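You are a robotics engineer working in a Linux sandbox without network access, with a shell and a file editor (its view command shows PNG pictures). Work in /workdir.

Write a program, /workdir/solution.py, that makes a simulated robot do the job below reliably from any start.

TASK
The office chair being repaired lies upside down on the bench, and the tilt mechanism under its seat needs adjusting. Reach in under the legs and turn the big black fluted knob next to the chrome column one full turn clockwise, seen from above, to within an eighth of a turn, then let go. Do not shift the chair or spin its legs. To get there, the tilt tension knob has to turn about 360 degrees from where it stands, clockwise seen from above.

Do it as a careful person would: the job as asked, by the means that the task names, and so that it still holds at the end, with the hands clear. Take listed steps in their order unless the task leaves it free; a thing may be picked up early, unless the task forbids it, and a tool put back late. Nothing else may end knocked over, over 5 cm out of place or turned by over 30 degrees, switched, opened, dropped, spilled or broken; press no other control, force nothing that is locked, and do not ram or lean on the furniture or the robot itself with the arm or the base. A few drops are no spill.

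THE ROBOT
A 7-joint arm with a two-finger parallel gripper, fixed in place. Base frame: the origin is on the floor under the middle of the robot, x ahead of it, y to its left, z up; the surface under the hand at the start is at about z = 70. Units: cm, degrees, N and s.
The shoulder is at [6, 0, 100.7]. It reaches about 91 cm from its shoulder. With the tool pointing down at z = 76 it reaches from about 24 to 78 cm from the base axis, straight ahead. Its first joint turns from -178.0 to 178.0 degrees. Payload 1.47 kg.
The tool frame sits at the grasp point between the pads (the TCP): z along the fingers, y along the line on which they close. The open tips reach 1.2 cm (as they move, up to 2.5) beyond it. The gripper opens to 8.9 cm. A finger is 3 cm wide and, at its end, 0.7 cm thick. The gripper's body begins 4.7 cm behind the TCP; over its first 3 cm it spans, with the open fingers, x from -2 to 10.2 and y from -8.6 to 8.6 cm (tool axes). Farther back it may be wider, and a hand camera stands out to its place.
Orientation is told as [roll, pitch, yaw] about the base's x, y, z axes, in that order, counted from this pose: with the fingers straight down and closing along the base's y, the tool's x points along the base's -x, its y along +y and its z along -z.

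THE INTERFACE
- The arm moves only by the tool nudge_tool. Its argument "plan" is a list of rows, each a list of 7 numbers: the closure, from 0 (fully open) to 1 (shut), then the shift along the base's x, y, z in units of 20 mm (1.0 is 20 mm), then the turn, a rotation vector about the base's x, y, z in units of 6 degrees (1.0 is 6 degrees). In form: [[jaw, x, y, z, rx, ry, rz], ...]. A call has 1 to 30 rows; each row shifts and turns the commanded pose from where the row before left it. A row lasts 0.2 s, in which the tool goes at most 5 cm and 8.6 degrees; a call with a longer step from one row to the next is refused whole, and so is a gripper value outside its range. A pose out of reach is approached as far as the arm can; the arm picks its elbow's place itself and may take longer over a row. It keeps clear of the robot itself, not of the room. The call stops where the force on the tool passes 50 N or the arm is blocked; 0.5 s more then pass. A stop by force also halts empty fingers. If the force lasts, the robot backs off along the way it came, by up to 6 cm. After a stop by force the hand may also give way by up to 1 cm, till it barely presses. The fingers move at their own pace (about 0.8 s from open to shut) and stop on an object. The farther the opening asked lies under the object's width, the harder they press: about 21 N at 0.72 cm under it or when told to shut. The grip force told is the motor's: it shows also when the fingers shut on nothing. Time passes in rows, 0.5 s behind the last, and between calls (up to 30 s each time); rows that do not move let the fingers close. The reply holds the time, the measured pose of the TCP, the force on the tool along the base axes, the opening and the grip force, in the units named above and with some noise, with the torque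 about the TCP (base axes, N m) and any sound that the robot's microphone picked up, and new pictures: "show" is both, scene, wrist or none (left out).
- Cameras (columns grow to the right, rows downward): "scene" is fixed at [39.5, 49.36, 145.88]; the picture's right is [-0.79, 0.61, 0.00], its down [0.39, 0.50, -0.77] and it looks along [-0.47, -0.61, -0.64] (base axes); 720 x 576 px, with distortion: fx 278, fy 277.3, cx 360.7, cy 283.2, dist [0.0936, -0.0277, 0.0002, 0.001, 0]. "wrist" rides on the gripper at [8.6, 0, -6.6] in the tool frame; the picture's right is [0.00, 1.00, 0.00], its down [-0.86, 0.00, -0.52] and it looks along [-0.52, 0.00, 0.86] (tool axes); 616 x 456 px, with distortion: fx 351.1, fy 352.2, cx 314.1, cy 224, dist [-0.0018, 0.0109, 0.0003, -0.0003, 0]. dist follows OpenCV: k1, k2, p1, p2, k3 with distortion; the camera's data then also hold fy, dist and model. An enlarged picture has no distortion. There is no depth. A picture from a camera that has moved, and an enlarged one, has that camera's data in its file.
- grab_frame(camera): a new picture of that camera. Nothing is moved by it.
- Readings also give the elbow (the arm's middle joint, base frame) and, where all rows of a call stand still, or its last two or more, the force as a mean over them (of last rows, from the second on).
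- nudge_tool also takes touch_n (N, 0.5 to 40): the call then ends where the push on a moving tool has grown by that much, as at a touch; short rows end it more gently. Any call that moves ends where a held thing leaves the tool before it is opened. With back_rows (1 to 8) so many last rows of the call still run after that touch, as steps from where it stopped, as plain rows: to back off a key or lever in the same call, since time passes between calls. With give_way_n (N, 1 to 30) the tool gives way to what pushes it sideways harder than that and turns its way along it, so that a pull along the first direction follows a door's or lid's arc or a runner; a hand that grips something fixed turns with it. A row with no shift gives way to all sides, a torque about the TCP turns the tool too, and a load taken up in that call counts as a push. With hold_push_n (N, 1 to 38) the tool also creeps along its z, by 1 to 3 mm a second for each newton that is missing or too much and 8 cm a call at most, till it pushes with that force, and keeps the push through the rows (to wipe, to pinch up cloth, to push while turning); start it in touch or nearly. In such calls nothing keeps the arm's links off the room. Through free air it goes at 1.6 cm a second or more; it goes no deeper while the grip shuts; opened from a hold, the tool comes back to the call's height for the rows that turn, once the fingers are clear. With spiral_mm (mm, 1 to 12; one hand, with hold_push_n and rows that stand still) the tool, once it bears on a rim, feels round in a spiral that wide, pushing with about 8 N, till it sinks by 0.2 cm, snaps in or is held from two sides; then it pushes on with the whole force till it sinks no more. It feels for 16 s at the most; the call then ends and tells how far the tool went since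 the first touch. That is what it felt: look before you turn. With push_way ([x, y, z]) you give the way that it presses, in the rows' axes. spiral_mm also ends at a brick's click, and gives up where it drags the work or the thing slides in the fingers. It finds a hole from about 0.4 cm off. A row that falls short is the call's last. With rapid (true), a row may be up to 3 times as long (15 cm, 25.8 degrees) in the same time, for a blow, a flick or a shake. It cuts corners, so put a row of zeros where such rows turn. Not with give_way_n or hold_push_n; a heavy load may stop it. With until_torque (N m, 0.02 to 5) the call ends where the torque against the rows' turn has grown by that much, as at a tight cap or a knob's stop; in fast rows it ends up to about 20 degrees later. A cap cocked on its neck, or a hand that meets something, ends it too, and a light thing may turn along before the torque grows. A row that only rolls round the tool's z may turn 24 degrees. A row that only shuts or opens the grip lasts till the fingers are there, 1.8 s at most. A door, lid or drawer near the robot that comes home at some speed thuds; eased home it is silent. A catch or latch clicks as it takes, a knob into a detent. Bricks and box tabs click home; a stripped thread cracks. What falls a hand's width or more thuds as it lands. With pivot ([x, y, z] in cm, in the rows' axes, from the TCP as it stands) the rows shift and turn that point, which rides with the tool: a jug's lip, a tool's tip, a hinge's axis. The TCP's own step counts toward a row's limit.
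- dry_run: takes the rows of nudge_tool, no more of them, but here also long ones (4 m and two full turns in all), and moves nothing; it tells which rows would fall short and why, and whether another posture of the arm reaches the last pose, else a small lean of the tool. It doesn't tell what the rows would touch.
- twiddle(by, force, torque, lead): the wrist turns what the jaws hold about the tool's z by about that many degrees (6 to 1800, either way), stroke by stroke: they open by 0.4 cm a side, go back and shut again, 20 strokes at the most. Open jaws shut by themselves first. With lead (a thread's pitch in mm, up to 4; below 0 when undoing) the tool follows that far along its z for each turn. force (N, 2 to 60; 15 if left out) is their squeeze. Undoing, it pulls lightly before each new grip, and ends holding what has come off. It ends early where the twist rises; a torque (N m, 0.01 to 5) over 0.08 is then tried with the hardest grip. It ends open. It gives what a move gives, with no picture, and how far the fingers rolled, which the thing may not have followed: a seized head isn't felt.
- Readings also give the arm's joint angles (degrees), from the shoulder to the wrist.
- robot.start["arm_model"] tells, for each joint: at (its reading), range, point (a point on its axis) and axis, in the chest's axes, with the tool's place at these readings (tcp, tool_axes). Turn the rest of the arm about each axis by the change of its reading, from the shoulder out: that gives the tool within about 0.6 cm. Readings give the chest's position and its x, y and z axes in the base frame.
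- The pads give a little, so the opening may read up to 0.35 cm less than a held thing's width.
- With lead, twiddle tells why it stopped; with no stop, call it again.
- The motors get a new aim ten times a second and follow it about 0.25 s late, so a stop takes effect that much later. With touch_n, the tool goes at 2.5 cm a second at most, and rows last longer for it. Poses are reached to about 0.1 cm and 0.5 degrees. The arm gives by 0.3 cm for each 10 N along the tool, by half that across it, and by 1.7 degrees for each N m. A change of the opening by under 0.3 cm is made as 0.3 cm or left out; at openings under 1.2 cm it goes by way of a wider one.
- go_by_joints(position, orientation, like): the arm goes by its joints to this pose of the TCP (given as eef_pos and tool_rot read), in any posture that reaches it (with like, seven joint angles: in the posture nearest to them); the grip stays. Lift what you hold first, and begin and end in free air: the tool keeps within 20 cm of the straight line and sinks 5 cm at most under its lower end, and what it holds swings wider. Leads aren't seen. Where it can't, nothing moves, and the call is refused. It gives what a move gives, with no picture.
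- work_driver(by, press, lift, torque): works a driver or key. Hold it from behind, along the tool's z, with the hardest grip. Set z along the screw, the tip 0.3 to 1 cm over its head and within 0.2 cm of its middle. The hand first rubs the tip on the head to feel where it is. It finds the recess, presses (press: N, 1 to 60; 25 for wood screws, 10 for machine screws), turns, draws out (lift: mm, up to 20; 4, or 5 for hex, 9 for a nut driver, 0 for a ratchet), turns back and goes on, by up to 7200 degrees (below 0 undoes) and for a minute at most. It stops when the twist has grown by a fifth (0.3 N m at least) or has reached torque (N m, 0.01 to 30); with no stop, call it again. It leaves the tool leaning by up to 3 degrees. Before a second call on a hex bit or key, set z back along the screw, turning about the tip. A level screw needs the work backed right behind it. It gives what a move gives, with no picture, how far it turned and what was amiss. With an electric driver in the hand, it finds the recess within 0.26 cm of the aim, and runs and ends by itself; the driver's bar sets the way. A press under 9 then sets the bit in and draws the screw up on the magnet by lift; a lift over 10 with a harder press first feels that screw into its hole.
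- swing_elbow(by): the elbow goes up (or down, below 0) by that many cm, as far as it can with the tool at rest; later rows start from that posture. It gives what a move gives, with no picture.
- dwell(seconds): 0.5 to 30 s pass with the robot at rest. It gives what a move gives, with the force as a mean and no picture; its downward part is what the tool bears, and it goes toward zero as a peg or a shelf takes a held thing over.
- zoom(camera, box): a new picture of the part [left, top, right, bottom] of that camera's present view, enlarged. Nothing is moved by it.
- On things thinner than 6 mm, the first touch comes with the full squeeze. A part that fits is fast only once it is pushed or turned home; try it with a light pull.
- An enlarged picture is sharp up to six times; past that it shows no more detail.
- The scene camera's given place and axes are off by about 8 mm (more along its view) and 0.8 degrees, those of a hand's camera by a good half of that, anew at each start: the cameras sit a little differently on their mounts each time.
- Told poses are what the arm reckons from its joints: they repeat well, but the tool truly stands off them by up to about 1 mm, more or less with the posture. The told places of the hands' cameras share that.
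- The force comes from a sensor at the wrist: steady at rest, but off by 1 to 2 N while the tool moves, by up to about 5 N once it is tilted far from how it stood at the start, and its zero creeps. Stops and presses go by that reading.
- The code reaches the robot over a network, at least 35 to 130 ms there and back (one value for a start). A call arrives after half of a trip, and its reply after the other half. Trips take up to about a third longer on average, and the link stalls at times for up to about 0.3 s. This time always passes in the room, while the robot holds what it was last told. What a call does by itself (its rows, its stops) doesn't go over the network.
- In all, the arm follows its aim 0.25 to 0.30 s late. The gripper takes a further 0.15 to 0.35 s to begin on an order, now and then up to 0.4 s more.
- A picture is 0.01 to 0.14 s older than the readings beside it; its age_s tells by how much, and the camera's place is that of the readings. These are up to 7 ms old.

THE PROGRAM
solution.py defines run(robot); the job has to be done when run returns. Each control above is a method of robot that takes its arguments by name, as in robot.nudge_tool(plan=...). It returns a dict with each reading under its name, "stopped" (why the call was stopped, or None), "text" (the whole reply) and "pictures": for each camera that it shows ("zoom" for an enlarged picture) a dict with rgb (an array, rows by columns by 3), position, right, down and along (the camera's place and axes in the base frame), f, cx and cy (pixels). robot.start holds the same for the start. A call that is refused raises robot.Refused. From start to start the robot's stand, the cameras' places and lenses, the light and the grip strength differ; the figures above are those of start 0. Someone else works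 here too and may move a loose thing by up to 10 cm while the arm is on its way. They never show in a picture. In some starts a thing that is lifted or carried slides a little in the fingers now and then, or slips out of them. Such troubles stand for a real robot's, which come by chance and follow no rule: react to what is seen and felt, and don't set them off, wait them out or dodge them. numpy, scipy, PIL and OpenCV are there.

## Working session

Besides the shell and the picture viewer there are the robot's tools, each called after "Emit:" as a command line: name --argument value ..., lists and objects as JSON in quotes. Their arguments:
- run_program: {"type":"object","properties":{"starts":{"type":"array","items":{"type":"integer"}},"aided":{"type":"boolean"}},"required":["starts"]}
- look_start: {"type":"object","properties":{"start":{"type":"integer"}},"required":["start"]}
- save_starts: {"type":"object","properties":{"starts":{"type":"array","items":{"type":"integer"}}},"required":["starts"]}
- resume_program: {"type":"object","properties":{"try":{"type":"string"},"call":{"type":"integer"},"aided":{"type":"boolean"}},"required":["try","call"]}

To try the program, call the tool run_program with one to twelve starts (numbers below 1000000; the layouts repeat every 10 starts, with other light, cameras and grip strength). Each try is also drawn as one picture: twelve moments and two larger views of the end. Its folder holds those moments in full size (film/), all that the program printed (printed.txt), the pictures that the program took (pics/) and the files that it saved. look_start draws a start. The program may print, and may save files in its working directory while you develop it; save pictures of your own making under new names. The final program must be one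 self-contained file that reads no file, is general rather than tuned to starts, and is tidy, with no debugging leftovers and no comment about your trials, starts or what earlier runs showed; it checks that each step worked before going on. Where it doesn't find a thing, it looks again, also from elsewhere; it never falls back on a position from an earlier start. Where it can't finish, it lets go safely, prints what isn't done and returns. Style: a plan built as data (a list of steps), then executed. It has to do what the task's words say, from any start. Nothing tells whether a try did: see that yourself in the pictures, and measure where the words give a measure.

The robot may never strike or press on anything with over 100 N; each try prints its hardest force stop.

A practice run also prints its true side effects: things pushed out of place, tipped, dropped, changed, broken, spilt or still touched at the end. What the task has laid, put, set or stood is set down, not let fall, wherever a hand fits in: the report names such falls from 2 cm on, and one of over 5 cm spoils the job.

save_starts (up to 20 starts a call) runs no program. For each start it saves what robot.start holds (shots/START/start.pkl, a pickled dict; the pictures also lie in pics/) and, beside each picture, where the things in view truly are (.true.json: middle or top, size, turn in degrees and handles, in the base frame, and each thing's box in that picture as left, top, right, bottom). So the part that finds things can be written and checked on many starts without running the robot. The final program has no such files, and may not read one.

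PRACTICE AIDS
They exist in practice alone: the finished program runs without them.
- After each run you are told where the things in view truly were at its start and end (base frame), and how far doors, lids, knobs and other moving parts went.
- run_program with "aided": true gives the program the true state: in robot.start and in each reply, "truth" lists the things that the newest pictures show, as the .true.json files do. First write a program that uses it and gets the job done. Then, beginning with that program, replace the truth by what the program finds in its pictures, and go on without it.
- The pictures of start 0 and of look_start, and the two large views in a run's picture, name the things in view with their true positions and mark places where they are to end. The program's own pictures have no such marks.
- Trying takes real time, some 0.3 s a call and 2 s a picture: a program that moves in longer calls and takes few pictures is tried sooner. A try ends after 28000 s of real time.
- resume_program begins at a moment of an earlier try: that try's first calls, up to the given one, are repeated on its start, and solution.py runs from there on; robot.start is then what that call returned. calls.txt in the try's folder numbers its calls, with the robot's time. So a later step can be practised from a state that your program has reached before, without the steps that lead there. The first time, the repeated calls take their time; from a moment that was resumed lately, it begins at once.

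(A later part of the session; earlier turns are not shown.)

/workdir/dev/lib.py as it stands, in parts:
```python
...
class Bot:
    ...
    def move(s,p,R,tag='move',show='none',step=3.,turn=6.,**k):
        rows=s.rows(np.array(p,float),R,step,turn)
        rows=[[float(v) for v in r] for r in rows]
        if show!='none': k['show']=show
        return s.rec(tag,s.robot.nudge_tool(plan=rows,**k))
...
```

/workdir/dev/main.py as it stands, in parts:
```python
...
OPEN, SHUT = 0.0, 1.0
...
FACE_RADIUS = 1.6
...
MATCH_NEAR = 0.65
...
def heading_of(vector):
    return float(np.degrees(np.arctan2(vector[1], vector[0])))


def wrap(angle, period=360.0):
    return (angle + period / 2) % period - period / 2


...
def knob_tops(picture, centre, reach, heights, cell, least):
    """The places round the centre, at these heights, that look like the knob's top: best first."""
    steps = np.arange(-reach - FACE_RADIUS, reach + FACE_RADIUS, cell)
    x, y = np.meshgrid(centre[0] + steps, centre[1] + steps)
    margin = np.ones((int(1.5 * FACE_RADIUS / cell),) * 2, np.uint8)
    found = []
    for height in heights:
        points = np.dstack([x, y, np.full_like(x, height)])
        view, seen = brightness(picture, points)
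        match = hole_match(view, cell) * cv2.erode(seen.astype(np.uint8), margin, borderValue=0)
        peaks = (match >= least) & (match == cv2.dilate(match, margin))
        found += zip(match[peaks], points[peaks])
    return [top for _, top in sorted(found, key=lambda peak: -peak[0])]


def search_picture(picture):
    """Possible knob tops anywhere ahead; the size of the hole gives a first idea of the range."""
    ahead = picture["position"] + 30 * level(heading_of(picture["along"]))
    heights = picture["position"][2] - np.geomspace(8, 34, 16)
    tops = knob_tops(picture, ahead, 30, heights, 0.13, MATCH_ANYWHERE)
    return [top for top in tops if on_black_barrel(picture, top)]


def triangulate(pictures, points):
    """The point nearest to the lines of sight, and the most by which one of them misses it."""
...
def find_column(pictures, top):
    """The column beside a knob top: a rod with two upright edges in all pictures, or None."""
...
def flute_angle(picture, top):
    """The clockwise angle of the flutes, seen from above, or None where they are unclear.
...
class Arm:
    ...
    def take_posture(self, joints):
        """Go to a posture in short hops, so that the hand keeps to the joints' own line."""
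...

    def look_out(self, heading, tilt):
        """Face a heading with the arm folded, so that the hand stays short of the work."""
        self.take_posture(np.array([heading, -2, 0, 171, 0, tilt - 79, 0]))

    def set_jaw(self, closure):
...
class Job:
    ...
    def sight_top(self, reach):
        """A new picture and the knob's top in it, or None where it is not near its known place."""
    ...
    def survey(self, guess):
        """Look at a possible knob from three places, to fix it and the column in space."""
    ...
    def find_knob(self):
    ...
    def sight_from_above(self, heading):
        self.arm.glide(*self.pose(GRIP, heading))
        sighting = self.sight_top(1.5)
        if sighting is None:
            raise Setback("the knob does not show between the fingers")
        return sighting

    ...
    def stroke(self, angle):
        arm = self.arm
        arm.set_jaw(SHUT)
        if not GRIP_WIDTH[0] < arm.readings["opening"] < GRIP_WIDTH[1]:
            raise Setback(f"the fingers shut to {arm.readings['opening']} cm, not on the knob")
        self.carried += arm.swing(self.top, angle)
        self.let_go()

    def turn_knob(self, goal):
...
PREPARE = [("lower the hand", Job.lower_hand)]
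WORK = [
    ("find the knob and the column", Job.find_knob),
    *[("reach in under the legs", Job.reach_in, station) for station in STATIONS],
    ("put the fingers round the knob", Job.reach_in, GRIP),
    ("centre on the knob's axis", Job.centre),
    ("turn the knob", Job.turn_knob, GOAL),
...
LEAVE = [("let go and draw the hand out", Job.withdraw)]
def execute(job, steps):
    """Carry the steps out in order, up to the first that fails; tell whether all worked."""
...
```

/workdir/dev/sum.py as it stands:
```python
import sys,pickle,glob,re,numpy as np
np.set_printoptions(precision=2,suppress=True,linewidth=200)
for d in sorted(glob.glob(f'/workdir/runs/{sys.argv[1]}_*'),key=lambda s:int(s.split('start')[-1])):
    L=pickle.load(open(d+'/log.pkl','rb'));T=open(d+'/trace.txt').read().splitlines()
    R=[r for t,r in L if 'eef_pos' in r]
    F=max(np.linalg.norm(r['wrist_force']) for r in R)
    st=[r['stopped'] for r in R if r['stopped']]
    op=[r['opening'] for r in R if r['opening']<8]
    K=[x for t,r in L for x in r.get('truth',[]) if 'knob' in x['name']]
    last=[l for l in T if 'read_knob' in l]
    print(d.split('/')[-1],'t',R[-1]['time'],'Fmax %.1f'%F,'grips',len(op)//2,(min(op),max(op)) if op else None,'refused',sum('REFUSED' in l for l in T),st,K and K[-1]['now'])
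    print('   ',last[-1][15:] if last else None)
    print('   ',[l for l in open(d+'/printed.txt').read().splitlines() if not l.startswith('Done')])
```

```bash
cd /workdir; python3 - <<'E'
import pickle,numpy as np
L=pickle.load(open('runs/008_start11/log.pkl','rb'))
for t,r in L:
    if 'eef_pos' in r and np.linalg.norm(r['wrist_force'])>3: print(t,r['time'],r['eef_pos'],r['tool_rot'],r['wrist_force'])
E
python3 dev/sum.py 009 | cut -c1-150; awk 'length>100{print FILENAME": "FNR}' dev/main.py; sed -n '1,60p;/^# -* job/,$p' dev/main.py
```

```text
go_by_joints 7.7 [47.8, 20.3, 95.18] [42.4, 42.8, -98.9] [-0.6, -2.7, 2.2]
go_by_joints 9.1 [47.69, 14.68, 98.94] [-0.2, 74.8, -160.8] [-1.1, -3.3, 1.5]
go_by_joints 10.1 [47.69, 14.72, 98.93] [0.2, 74.9, -160.4] [-1.0, -3.2, 1.6]
go_by_joints 12.4 [50.19, -0.06, 98.95] [0.1, 74.9, -179.9] [-0.6, -3.0, 1.4]
go_by_joints 14.7 [48.66, -11.54, 99.03] [-0.2, 74.9, 164.8] [-0.4, -3.0, 0.2]
go_by_joints 24.1 [44.23, 21.95, 98.93] [0.7, 74.8, -149.4] [-1.4, -3.3, 2.0]
go_by_joints 27.0 [37.29, 31.1, 98.97] [0.8, 74.9, -134.5] [-1.6, -2.7, 2.3]
go_by_joints 28.3 [28.16, 38.19, 99.03] [0.9, 74.8, -119.3] [-1.6, -2.4, 2.2]
go_by_joints 30.7 [46.88, 16.64, 99.01] [0.4, 74.8, -157.4] [-0.9, -3.2, 1.8]
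go_by_joints 32.5 [48.66, -11.54, 99.01] [0.0, 74.8, 164.8] [-0.3, -3.0, 0.4]
go_by_joints 42.1 [50.17, -0.09, 98.95] [0.5, 74.8, -179.8] [-0.7, -3.3, 0.8]
go_by_joints 44.4 [37.3, 31.15, 99.01] [-0.2, 75.2, -135.3] [-1.3, -2.9, 1.9]
go_by_joints 47.0 [6.14, 44.18, 99.02] [0.3, 75.2, -90.0] [-1.8, -1.3, 2.1]
go_by_joints 49.7 [17.31, 42.52, 94.48] [0.2, 65.0, -104.8] [-1.5, -1.8, 2.1]
go_by_joints 52.1 [37.08, 31.02, 94.5] [0.0, 64.9, -135.1] [-1.4, -2.7, 2.1]
go_by_joints 54.5 [48.39, 11.36, 94.48] [-0.2, 64.9, -165.0] [-0.8, -3.1, 1.6]
go_by_joints 74.2 [49.91, -0.06, 102.13] [0.5, 81.9, -179.6] [-0.6, -3.3, 1.3]
go_by_joints 76.2 [48.42, 11.24, 102.18] [0.7, 81.9, -164.4] [-1.2, -3.7, 1.6]
go_by_joints 77.8 [44.0, 21.83, 102.08] [0.7, 82.0, -149.5] [-1.5, -3.3, 1.8]
go_by_joints 80.8 [28.05, 37.97, 102.13] [0.8, 82.0, -119.4] [-2.1, -2.8, 2.4]
go_by_joints 82.9 [17.46, 42.31, 102.18] [1.3, 82.0, -103.8] [-2.2, -2.2, 2.2]
go_by_joints 85.2 [6.01, 43.85, 102.13] [1.0, 82.0, -89.1] [-2.2, -1.7, 2.1]
nudge_tool 86.8 [6.01, 43.85, 102.12] [1.0, 82.0, -89.1] [-2.1, -1.3, 2.2]
009_start6 t 222.3 Fmax 7.0 grips 12 (6.0, 6.21) refused 0 [] 1080.0
    top [ 58.95 -66.26  90.05] col [ 54.61 -73.26  90.05] bias [-0.58  0.16  0.  ] sweep [-40.74 -80.74] turned 359.9
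    ['Could not reach in under the legs: the knob is no longer where it was.']
009_start15 t 210.4 Fmax 3.8 grips 13 (6.01, 6.2) refused 0 [] 1079.6
    top [83.57 -0.26 89.78] col [85.95 -8.36 89.78] bias [0.14 0.04 0.  ] sweep [  5.02 -34.98] turned 359.5
    ['Could not reach in under the legs: the knob is no longer where it was.']
009_start19 t 214.6 Fmax 5.7 grips 12 (6.0, 6.21) refused 0 [] 1079.9
    top [83.59  4.7  89.24] col [86.03 -3.25 89.24] bias [0.14 0.03 0.  ] sweep [  6.7 -33.3] turned 360.0
    ['Could not reach in under the legs: the knob is no longer where it was.']
"""Turn the tilt tension knob of an upturned office chair one full turn clockwise.

The hand camera finds the knob by the hole in its top and by the column beside it. The hand
reaches in under the legs, takes the knob from the side and turns it in short strokes about the
knob's own axis. After each stroke the flutes show how far the knob has really gone.

Units are cm, degrees and N. A heading is an angle about the base's z, anticlockwise from its x.
"""
import cv2
import numpy as np
from scipy.spatial.transform import Rotation

UP = np.array([0.0, 0.0, 1.0])
TOOL_DOWN = np.diag([-1.0, 1.0, -1.0])
OPEN, SHUT = 0.0, 1.0

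# The knob and the column.
HOLE_RADIUS = 0.6
FACE_RADIUS = 1.6
BARREL_RADIUS = 3.0
FLUTES = 6
RIM_RADIUS = (1.5, 2.9)
GRIP_WIDTH = (5.0, 7.5)
COLUMN_RADIUS = 1.4
COLUMN_DISTANCE = (5.5, 13.0)

# The search: rounds of (tool tilt, headings), all with the hand drawn in close to the robot.
SEARCH = [
    (15, [0, -30, -60, 30, 60, -90, 90]),
    (25, [75, 45, 15, -15, -45, -75]),
    (8, [-90, -60, -30, 0, 30, 60, 90]),
]
SURVEY_TILT = 15
SURVEY_PANS = (-9, 9, 0)
MATCH_ANYWHERE = 0.82
MATCH_NEAR = 0.65

# The way in: (distance short of the knob's axis, height over its top, tool tilt).
STATIONS = [(24.0, 3.8, 15), (14.0, 0.8, 22), (7.0, -1.2, 40)]
GRIP = (0.8, -2.4, 40)

# The turn.
GOAL = 360.0
GOAL_TOLERANCE = 6.0
STROKE = 40.0
COLUMN_ANGLE_ENTERING = 90.0
COLUMN_ANGLE_TURNING = 80.0
MOST_STROKES = 30
TOUCH = 8.0
TURN_GUARDS = {"touch_n": 15.0, "until_torque": 1.2}
ATTEMPTS = 4


class Setback(Exception):
    """A step has not worked."""


# ---------------------------------------------------------------------------------- geometry

def level(heading):
# --------------------------------------------------------------------------------------- job

class Job:
    """The steps of the job, and what they have found out so far."""

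    def __init__(self, robot):
        self.arm = Arm(robot)
        self.top = None           # the middle of the knob's top
        self.sightings = []       # (picture, where it shows the top)
        self.column = None
        self.sweep = None         # the headings at which a full stroke begins and ends
        self.bias = np.zeros(3)   # the camera's error over the knob, in the heading's axes
        self.trail = []           # the poses that lead back out
        self.flutes = None        # their angle when last seen
        self.carried = 0.0        # the hand's turn with the knob since then
        self.turned = 0.0

    def pose(self, station, heading):
        short, height, tilt = station
        return self.top - short * level(heading) + height * UP, tool_axes(heading, tilt)

    def sight_top(self, reach):
        """A new picture and the knob's top in it, or None where it is not near its known place."""
        for _ in range(2):
            picture = self.arm.look()
            tops = knob_tops(picture, self.top, reach, [self.top[2]], 0.05, MATCH_NEAR)
            if tops:
                return picture, tops[0]
        return None

    def locate(self):
        """Place the knob and the column by the latest sightings, which have to agree."""
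        pictures, points = zip(*self.sightings[-4:])
        self.top, miss = triangulate(pictures, points)
        if miss > 1.0:
            raise Setback(f"the views of the knob disagree by {miss:.1f} cm")
        self.column = find_column(pictures, self.top)
        if self.column is None:
            raise Setback("no column shows beside the knob")

    def free_heading(self, limit):
        """Straight on from the shoulder, as far as the column stays within the limit ahead."""
        straight = heading_of(self.top - self.arm.shoulder)
        off = wrap(straight - heading_of(self.column - self.top))
        return straight - off + np.clip(off, -limit, limit)

    def lower_hand(self):
        """Draw the hand down and in, then level it, so that it passes under the castors."""
        arm = self.arm
        heading = heading_of(arm.position - arm.shoulder)
        arm.set_jaw(OPEN)
        tucked = arm.joints
        tucked[1], tucked[3] = min(tucked[1], -19), 147
        tucked[5] += (arm.joints - tucked)[[1, 3]].sum()
        arm.take_posture(tucked)
        arm.look_out(heading, SURVEY_TILT)

    def survey(self, guess):
        """Look at a possible knob from three places, to fix it and the column in space."""
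        self.top, self.sightings = guess, []
        facing = heading_of(guess - self.arm.shoulder)
        for pan in SURVEY_PANS:
            self.arm.look_out(facing + pan, SURVEY_TILT)
            sighting = self.sight_top(6.0)
            if sighting is None:
                raise Setback("the knob does not show from another side")
            self.sightings.append(sighting)
        self.locate()

    def find_knob(self):
        views = [(heading, tilt) for tilt, headings in SEARCH for heading in headings]
        for view in [(self.arm.heading, SURVEY_TILT)] + views:
            self.arm.look_out(*view)
            for guess in search_picture(self.arm.look())[:1]:
                try:
                    return self.survey(guess)
                except Setback as setback:
                    print(f"Looking on: {setback}.")
        raise Setback("the knob is nowhere to be seen")

    def reach_in(self, station):
        """Go on to the next station under the legs, and see that the knob is still in place."""
        self.trail.append((self.arm.position, self.arm.axes))
        self.arm.glide(*self.pose(station, self.free_heading(COLUMN_ANGLE_ENTERING)))
        sighting = self.sight_top(2.5)
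        if sighting is None:
            raise Setback("the knob is no longer where it was")
        self.sightings.append(sighting)
        self.locate()

    def sight_from_above(self, heading):
        self.arm.glide(*self.pose(GRIP, heading))
        sighting = self.sight_top(1.5)
        if sighting is None:
            raise Setback("the knob does not show between the fingers")
        return sighting

    def centre(self):
        """Try the stroke with open fingers. The camera's error turns along and so comes out."""
        self.trail.append((self.arm.position, self.arm.axes))
        middle = self.free_heading(COLUMN_ANGLE_TURNING - STROKE / 2)
        self.sweep = first, last = middle + STROKE / 2, middle - STROKE / 2
        (_, at_last), (_, at_first) = self.sight_from_above(last), self.sight_from_above(first)
        self.bias[:2] = np.linalg.solve((yaw(first) - yaw(last))[:2, :2], (at_first - at_last)[:2])
        if np.linalg.norm(self.bias) > 1.5:
            raise Setback("the knob did not stay in place while the hand swung round it")
        self.top = at_first - yaw(first) @ self.bias

    def read_knob(self):
        """From the stroke's beginning, see how far the knob has turned; tell the gain."""
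        picture, top = self.sight_from_above(self.sweep[0])
        flutes = flute_angle(picture, top)
        if flutes is None:
            raise Setback("the knob's flutes cannot be made out")
        gain = 0.0
        if self.flutes is not None:
            half = self.carried / 2
            gain = half + wrap(flutes - self.flutes - half, 360 / FLUTES)
        self.turned += gain
        self.flutes, self.carried = flutes, 0.0
        shift = top - yaw(self.sweep[0]) @ self.bias - self.top
        if np.linalg.norm(shift) > 0.6:
            raise Setback(f"the knob has shifted by {np.linalg.norm(shift):.1f} cm")
        return gain

    def stroke(self, angle):
        arm = self.arm
        arm.set_jaw(SHUT)
        if not GRIP_WIDTH[0] < arm.readings["opening"] < GRIP_WIDTH[1]:
            raise Setback(f"the fingers shut to {arm.readings['opening']} cm, not on the knob")
        self.carried += arm.swing(self.top, angle)
        self.let_go()

    def turn_knob(self, goal):
        self.read_knob()
        idle = 0
        for _ in range(MOST_STROKES):
            if self.turned > goal - GOAL_TOLERANCE:
                return
            angle = min(STROKE, goal - self.turned)
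            self.stroke(angle)
            idle = idle + 1 if self.read_knob() < angle / 4 else 0
            if idle == 3:
                break
        raise Setback("the knob does not follow the hand")

    def let_go(self):
        for _ in range(2):
            self.arm.set_jaw(OPEN)
            if self.arm.readings["opening"] > GRIP_WIDTH[1] + 0.5:
                return
        raise Setback("the fingers do not open")

    def withdraw(self):
        """Let go and leave by the way that the hand came."""
        self.let_go()
        while self.trail:
            self.arm.glide(*self.trail[-1])
            self.trail.pop()


# -------------------------------------------------------------------------------------- plan

PREPARE = [("lower the hand", Job.lower_hand)]
WORK = [
    ("find the knob and the column", Job.find_knob),
    *[("reach in under the legs", Job.reach_in, station) for station in STATIONS],
    ("put the fingers round the knob", Job.reach_in, GRIP),
    ("centre on the knob's axis", Job.centre),
    ("turn the knob", Job.turn_knob, GOAL),
]
LEAVE = [("let go and draw the hand out", Job.withdraw)]


def execute(job, steps):
    """Carry the steps out in order, up to the first that fails; tell whether all worked."""
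    for name, action, *arguments in steps:
        try:
            action(job, *arguments)
        except (Setback, job.arm.robot.Refused) as setback:
            print(f"Could not {name}: {setback}.")
            return False
    return True


def run(robot):
    job = Job(robot)
    done, clear = False, execute(job, PREPARE) or execute(job, PREPARE)
    for _ in range(ATTEMPTS):
        if clear and not done:
            done = execute(job, WORK)
            clear = execute(job, LEAVE) or execute(job, LEAVE)
    print(f"{'Done' if done else 'Not done'}: the knob has turned "
          f"{job.turned + job.carried:.0f} of {GOAL:.0f} degrees clockwise.")
    if not clear:
        print("Not done: the hand is open but could not be moved clear.")
```

```bash
cd /workdir/dev; python3 - <<'E'
s=open('main.py').read()
def rep(a,b):
    global s
    assert s.count(a)==1,a
    s=s.replace(a,b)
rep("np.ones((int(1.5 * FACE_RADIUS / cell),) * 2, np.uint8)","np.ones((int(FACE_RADIUS / cell),) * 2, np.uint8)")
rep("self.sight_top(1.5)","self.sight_top(2.0)")
rep('''    def find_knob(self):
''','''    def find_knob(self):
        """Look round until something that seems to be the knob also passes the survey."""
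''')
rep('''    def sight_from_above(self, heading):
''','''    def sight_from_above(self, heading):
        """Bring the open fingers round the knob at this heading and look down on it."""
''')
rep('''    def stroke(self, angle):
''','''    def stroke(self, angle):
        """Take the knob, carry it round by the angle and let it go."""
''')
rep('''    def turn_knob(self, goal):
''','''    def turn_knob(self, goal):
        """Stroke by stroke, until the knob itself is seen to have gone all the way."""
''')
rep('''        tucked = arm.joints
        tucked[1], tucked[3] = min(tucked[1], -19), 147
        tucked[5] += (arm.joints - tucked)[[1, 3]].sum()
        arm.take_posture(tucked)
''','''        arm.tuck()
''')
rep('''    def look_out(self, heading, tilt):
        """Face a heading with the arm folded, so that the hand stays short of the work."""
        self.take_posture(np.array([heading, -2, 0, 171, 0, tilt - 79, 0]))
''','''    def tuck(self):
        """Lean the upper arm back and bend the elbow, while the wrist keeps the hand's pitch."""
        posture = self.joints
        posture[1], posture[3] = min(posture[1], TUCK_SHOULDER), TUCK_ELBOW
        posture[5] += (self.joints - posture)[[1, 3]].sum()
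        self.take_posture(posture)

    def look_out(self, heading, tilt):
        """Face a heading with the arm folded, so that the hand stays short of the work."""
        wrist = 90 + tilt - FOLD_SHOULDER - FOLD_ELBOW
        self.take_posture(np.array([heading, FOLD_SHOULDER, 0, FOLD_ELBOW, 0, wrist, 0]))
''')
rep('''OPEN, SHUT = 0.0, 1.0
''','''OPEN, SHUT = 0.0, 1.0

# The arm: joint angles that keep the hand low and near, and the loads that stop a move.
TUCK_SHOULDER, TUCK_ELBOW = -19.0, 147.0
FOLD_SHOULDER, FOLD_ELBOW = -2.0, 171.0
TOUCH = 8.0
TURN_GUARDS = {"touch_n": 15.0, "until_torque": 1.2}
''')
rep('''COLUMN_ANGLE_ENTERING = 90.0
COLUMN_ANGLE_TURNING = 80.0
MOST_STROKES = 30
TOUCH = 8.0
TURN_GUARDS = {"touch_n": 15.0, "until_torque": 1.2}
ATTEMPTS = 4
''','''MOST_STROKES = 30
ATTEMPTS = 4

# How far to the side of the hand's heading the column may stand and still clear the gripper.
COLUMN_ANGLE_ENTERING = 90.0
COLUMN_ANGLE_TURNING = 80.0
''')
rep('''    done, clear = False, execute(job, PREPARE) or execute(job, PREPARE)
    for _ in range(ATTEMPTS):
        if clear and not done:
            done = execute(job, WORK)
            clear = execute(job, LEAVE) or execute(job, LEAVE)
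''','''    done = False
    clear = any(execute(job, PREPARE) for _ in range(2))
    for _ in range(ATTEMPTS):
        if done or not clear:
            break
        done = execute(job, WORK)
        clear = any(execute(job, LEAVE) for _ in range(2))
''')
rep("the hand is open but could not be moved clear","the hand could not be moved clear")
rep("# the poses that lead back out","# the poses that lead back out")
rep("# their angle when last seen","# the flutes' angle when last seen")
open('main.py','w').write(s)
E
cat > t20.py <<'E'
import pickle
from main import *
np.set_printoptions(precision=2,suppress=True,linewidth=200)
print(90+15-FOLD_SHOULDER-FOLD_ELBOW)
D=pickle.load(open('views.pkl','rb'))
for k,(V,_,K,C,pans) in D.items():
    assert all(not search_picture(p) for p in pans[:-1])
    top=search_picture(pans[-1])[0];S=[];inn=[];ms=[];cs=[]
    for i,p in enumerate(V[:7]):
        t=knob_tops(p,top,6 if i<3 else 2.5,[top[2]],.05,MATCH_NEAR)[0];inn.append(np.abs(t-top).max());S.append((p,t))
        if i>=2:
            P,Q=zip(*S[-4:]);top,m=triangulate(P,Q);ms.append(m);c=find_column(P,top);cs.append(wrap(heading_of(c-top)-heading_of(C-K[:2])))
    print(k,'off',np.array(inn),'miss',np.array(ms),'bearing',np.array(cs).round(),round(top[2],1))
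T=pickle.load(open('tops.pkl','rb'))
for k in ('007_start6','006_start1'):
    o=[]
    for p,top,now in T[k]:
        p=dict(p,rgb=p['rgb'][:-35]);t=knob_tops(p,top,2,[top[2]],.05,MATCH_NEAR)
        o.append(np.nan if not t or flute_angle(p,t[0]) is None else wrap(flute_angle(p,t[0])-now-(18 if top[1]<-30 else 33),60))
    print('cropped',k,np.array(o).round(1))
E
python3 t20.py; awk 'length>100{print FILENAME": "FNR}' main.py
```

```text
-64.0
006_start0 off [0.7  0.25 0.4  0.1  0.2  0.25 0.2 ] miss [0.04 0.05 0.09 0.07 0.07] bearing [-1. -1. -2. -0. -0.] 89.4
006_start1 off [0.1  0.75 0.35 0.05 0.4  0.6  0.55] miss [0.06 0.07 0.13 0.12 0.17] bearing [ 3.  6.  9. -2. -1.] 90.3
006_start2 off [0.75 0.05 0.35 0.05 0.1  0.5  0.1 ] miss [0.07 0.07 0.08 0.08 0.06] bearing [-3.  1. 12.  7. -1.] 90.2
007_start13 off [0.1  0.75 0.45 0.15 0.35 0.45 0.3 ] miss [0.09 0.11 0.19 0.17 0.12] bearing [ 1.  1. 13. -1. -1.] 89.4
007_start14 off [0.15 0.35 0.1  0.05 0.3  0.1  0.3 ] miss [0.11 0.12 0.07 0.05 0.1 ] bearing [ 2.  3.  4.  1. -1.] 89.3
007_start17 off [0.1  0.2  0.1  0.   0.   0.   0.05] miss [0.03 0.03 0.02 0.02 0.04] bearing [ 2.  2.  1.  1. -1.] 89.5
007_start18 off [0.05 0.85 0.5  0.25 0.3  0.5  0.25] miss [0.05 0.14 0.08 0.13 0.09] bearing [-1.  4. 10.  4.  0.] 90.2
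007_start2 off [0.75 0.   0.35 0.1  0.1  0.6  0.1 ] miss [0.07 0.08 0.08 0.08 0.06] bearing [-2.  8. 11. -1. -1.] 90.2
007_start3 off [0.7  0.4  0.55 0.3  0.4  0.3  0.35] miss [0.01 0.15 0.18 0.19 0.11] bearing [-2.  1. -0.  1.  1.] 89.3
007_start4 off [0.25 0.55 0.1  0.15 0.15 0.75 0.3 ] miss [0.05 0.09 0.13 0.13 0.13] bearing [ 4.  2.  6.  1. -0.] 89.1
007_start5 off [0.3  1.2  0.75 0.15 0.55 0.8  0.55] miss [0.05 0.11 0.22 0.13 0.2 ] bearing [5. 5. 5. 1. 1.] 88.8
007_start6 off [0.8  0.35 0.6  0.45 0.85 0.5  0.8 ] miss [0.03 0.18 0.21 0.2  0.27] bearing [  3.   3. -11.  -9.  -0.] 90.2
007_start7 off [0.4  0.85 0.25 0.1  0.4  0.05 0.3 ] miss [0.02 0.03 0.1  0.07 0.09] bearing [2. 2. 2. 2. 1.] 90.0
007_start8 off [0.9  0.35 0.6  0.05 0.35 0.25 0.3 ] miss [0.13 0.14 0.08 0.06 0.12] bearing [ 0.  2.  1.  6. -1.] 89.0
007_start9 off [0.45 1.05 0.35 0.25 0.55 0.05 0.35] miss [0.02 0.08 0.13 0.11 0.09] bearing [ 4.  4. 15.  1. -0.] 89.4
cropped 007_start6 [ 0.2  0.8 -0.  -0.6  0.3  0.3 -0.5  0.1  0.6  0.4 -0.   0.1  0.3  0.3 -0.4  0.2  0.5]
cropped 006_start1 [0.4 0.4 0.1 0.5 0.3 0.7 0.5 0.2 1.5 0.7 0.5 0.8 0.4]
```

```bash
cd /workdir; cp dev/main.py solution.py; python3 -m pyflakes solution.py 2>/dev/null; grep -n "open(\|truth\|pickle" solution.py; wc -l solution.py
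```

```text
525 solution.py
```

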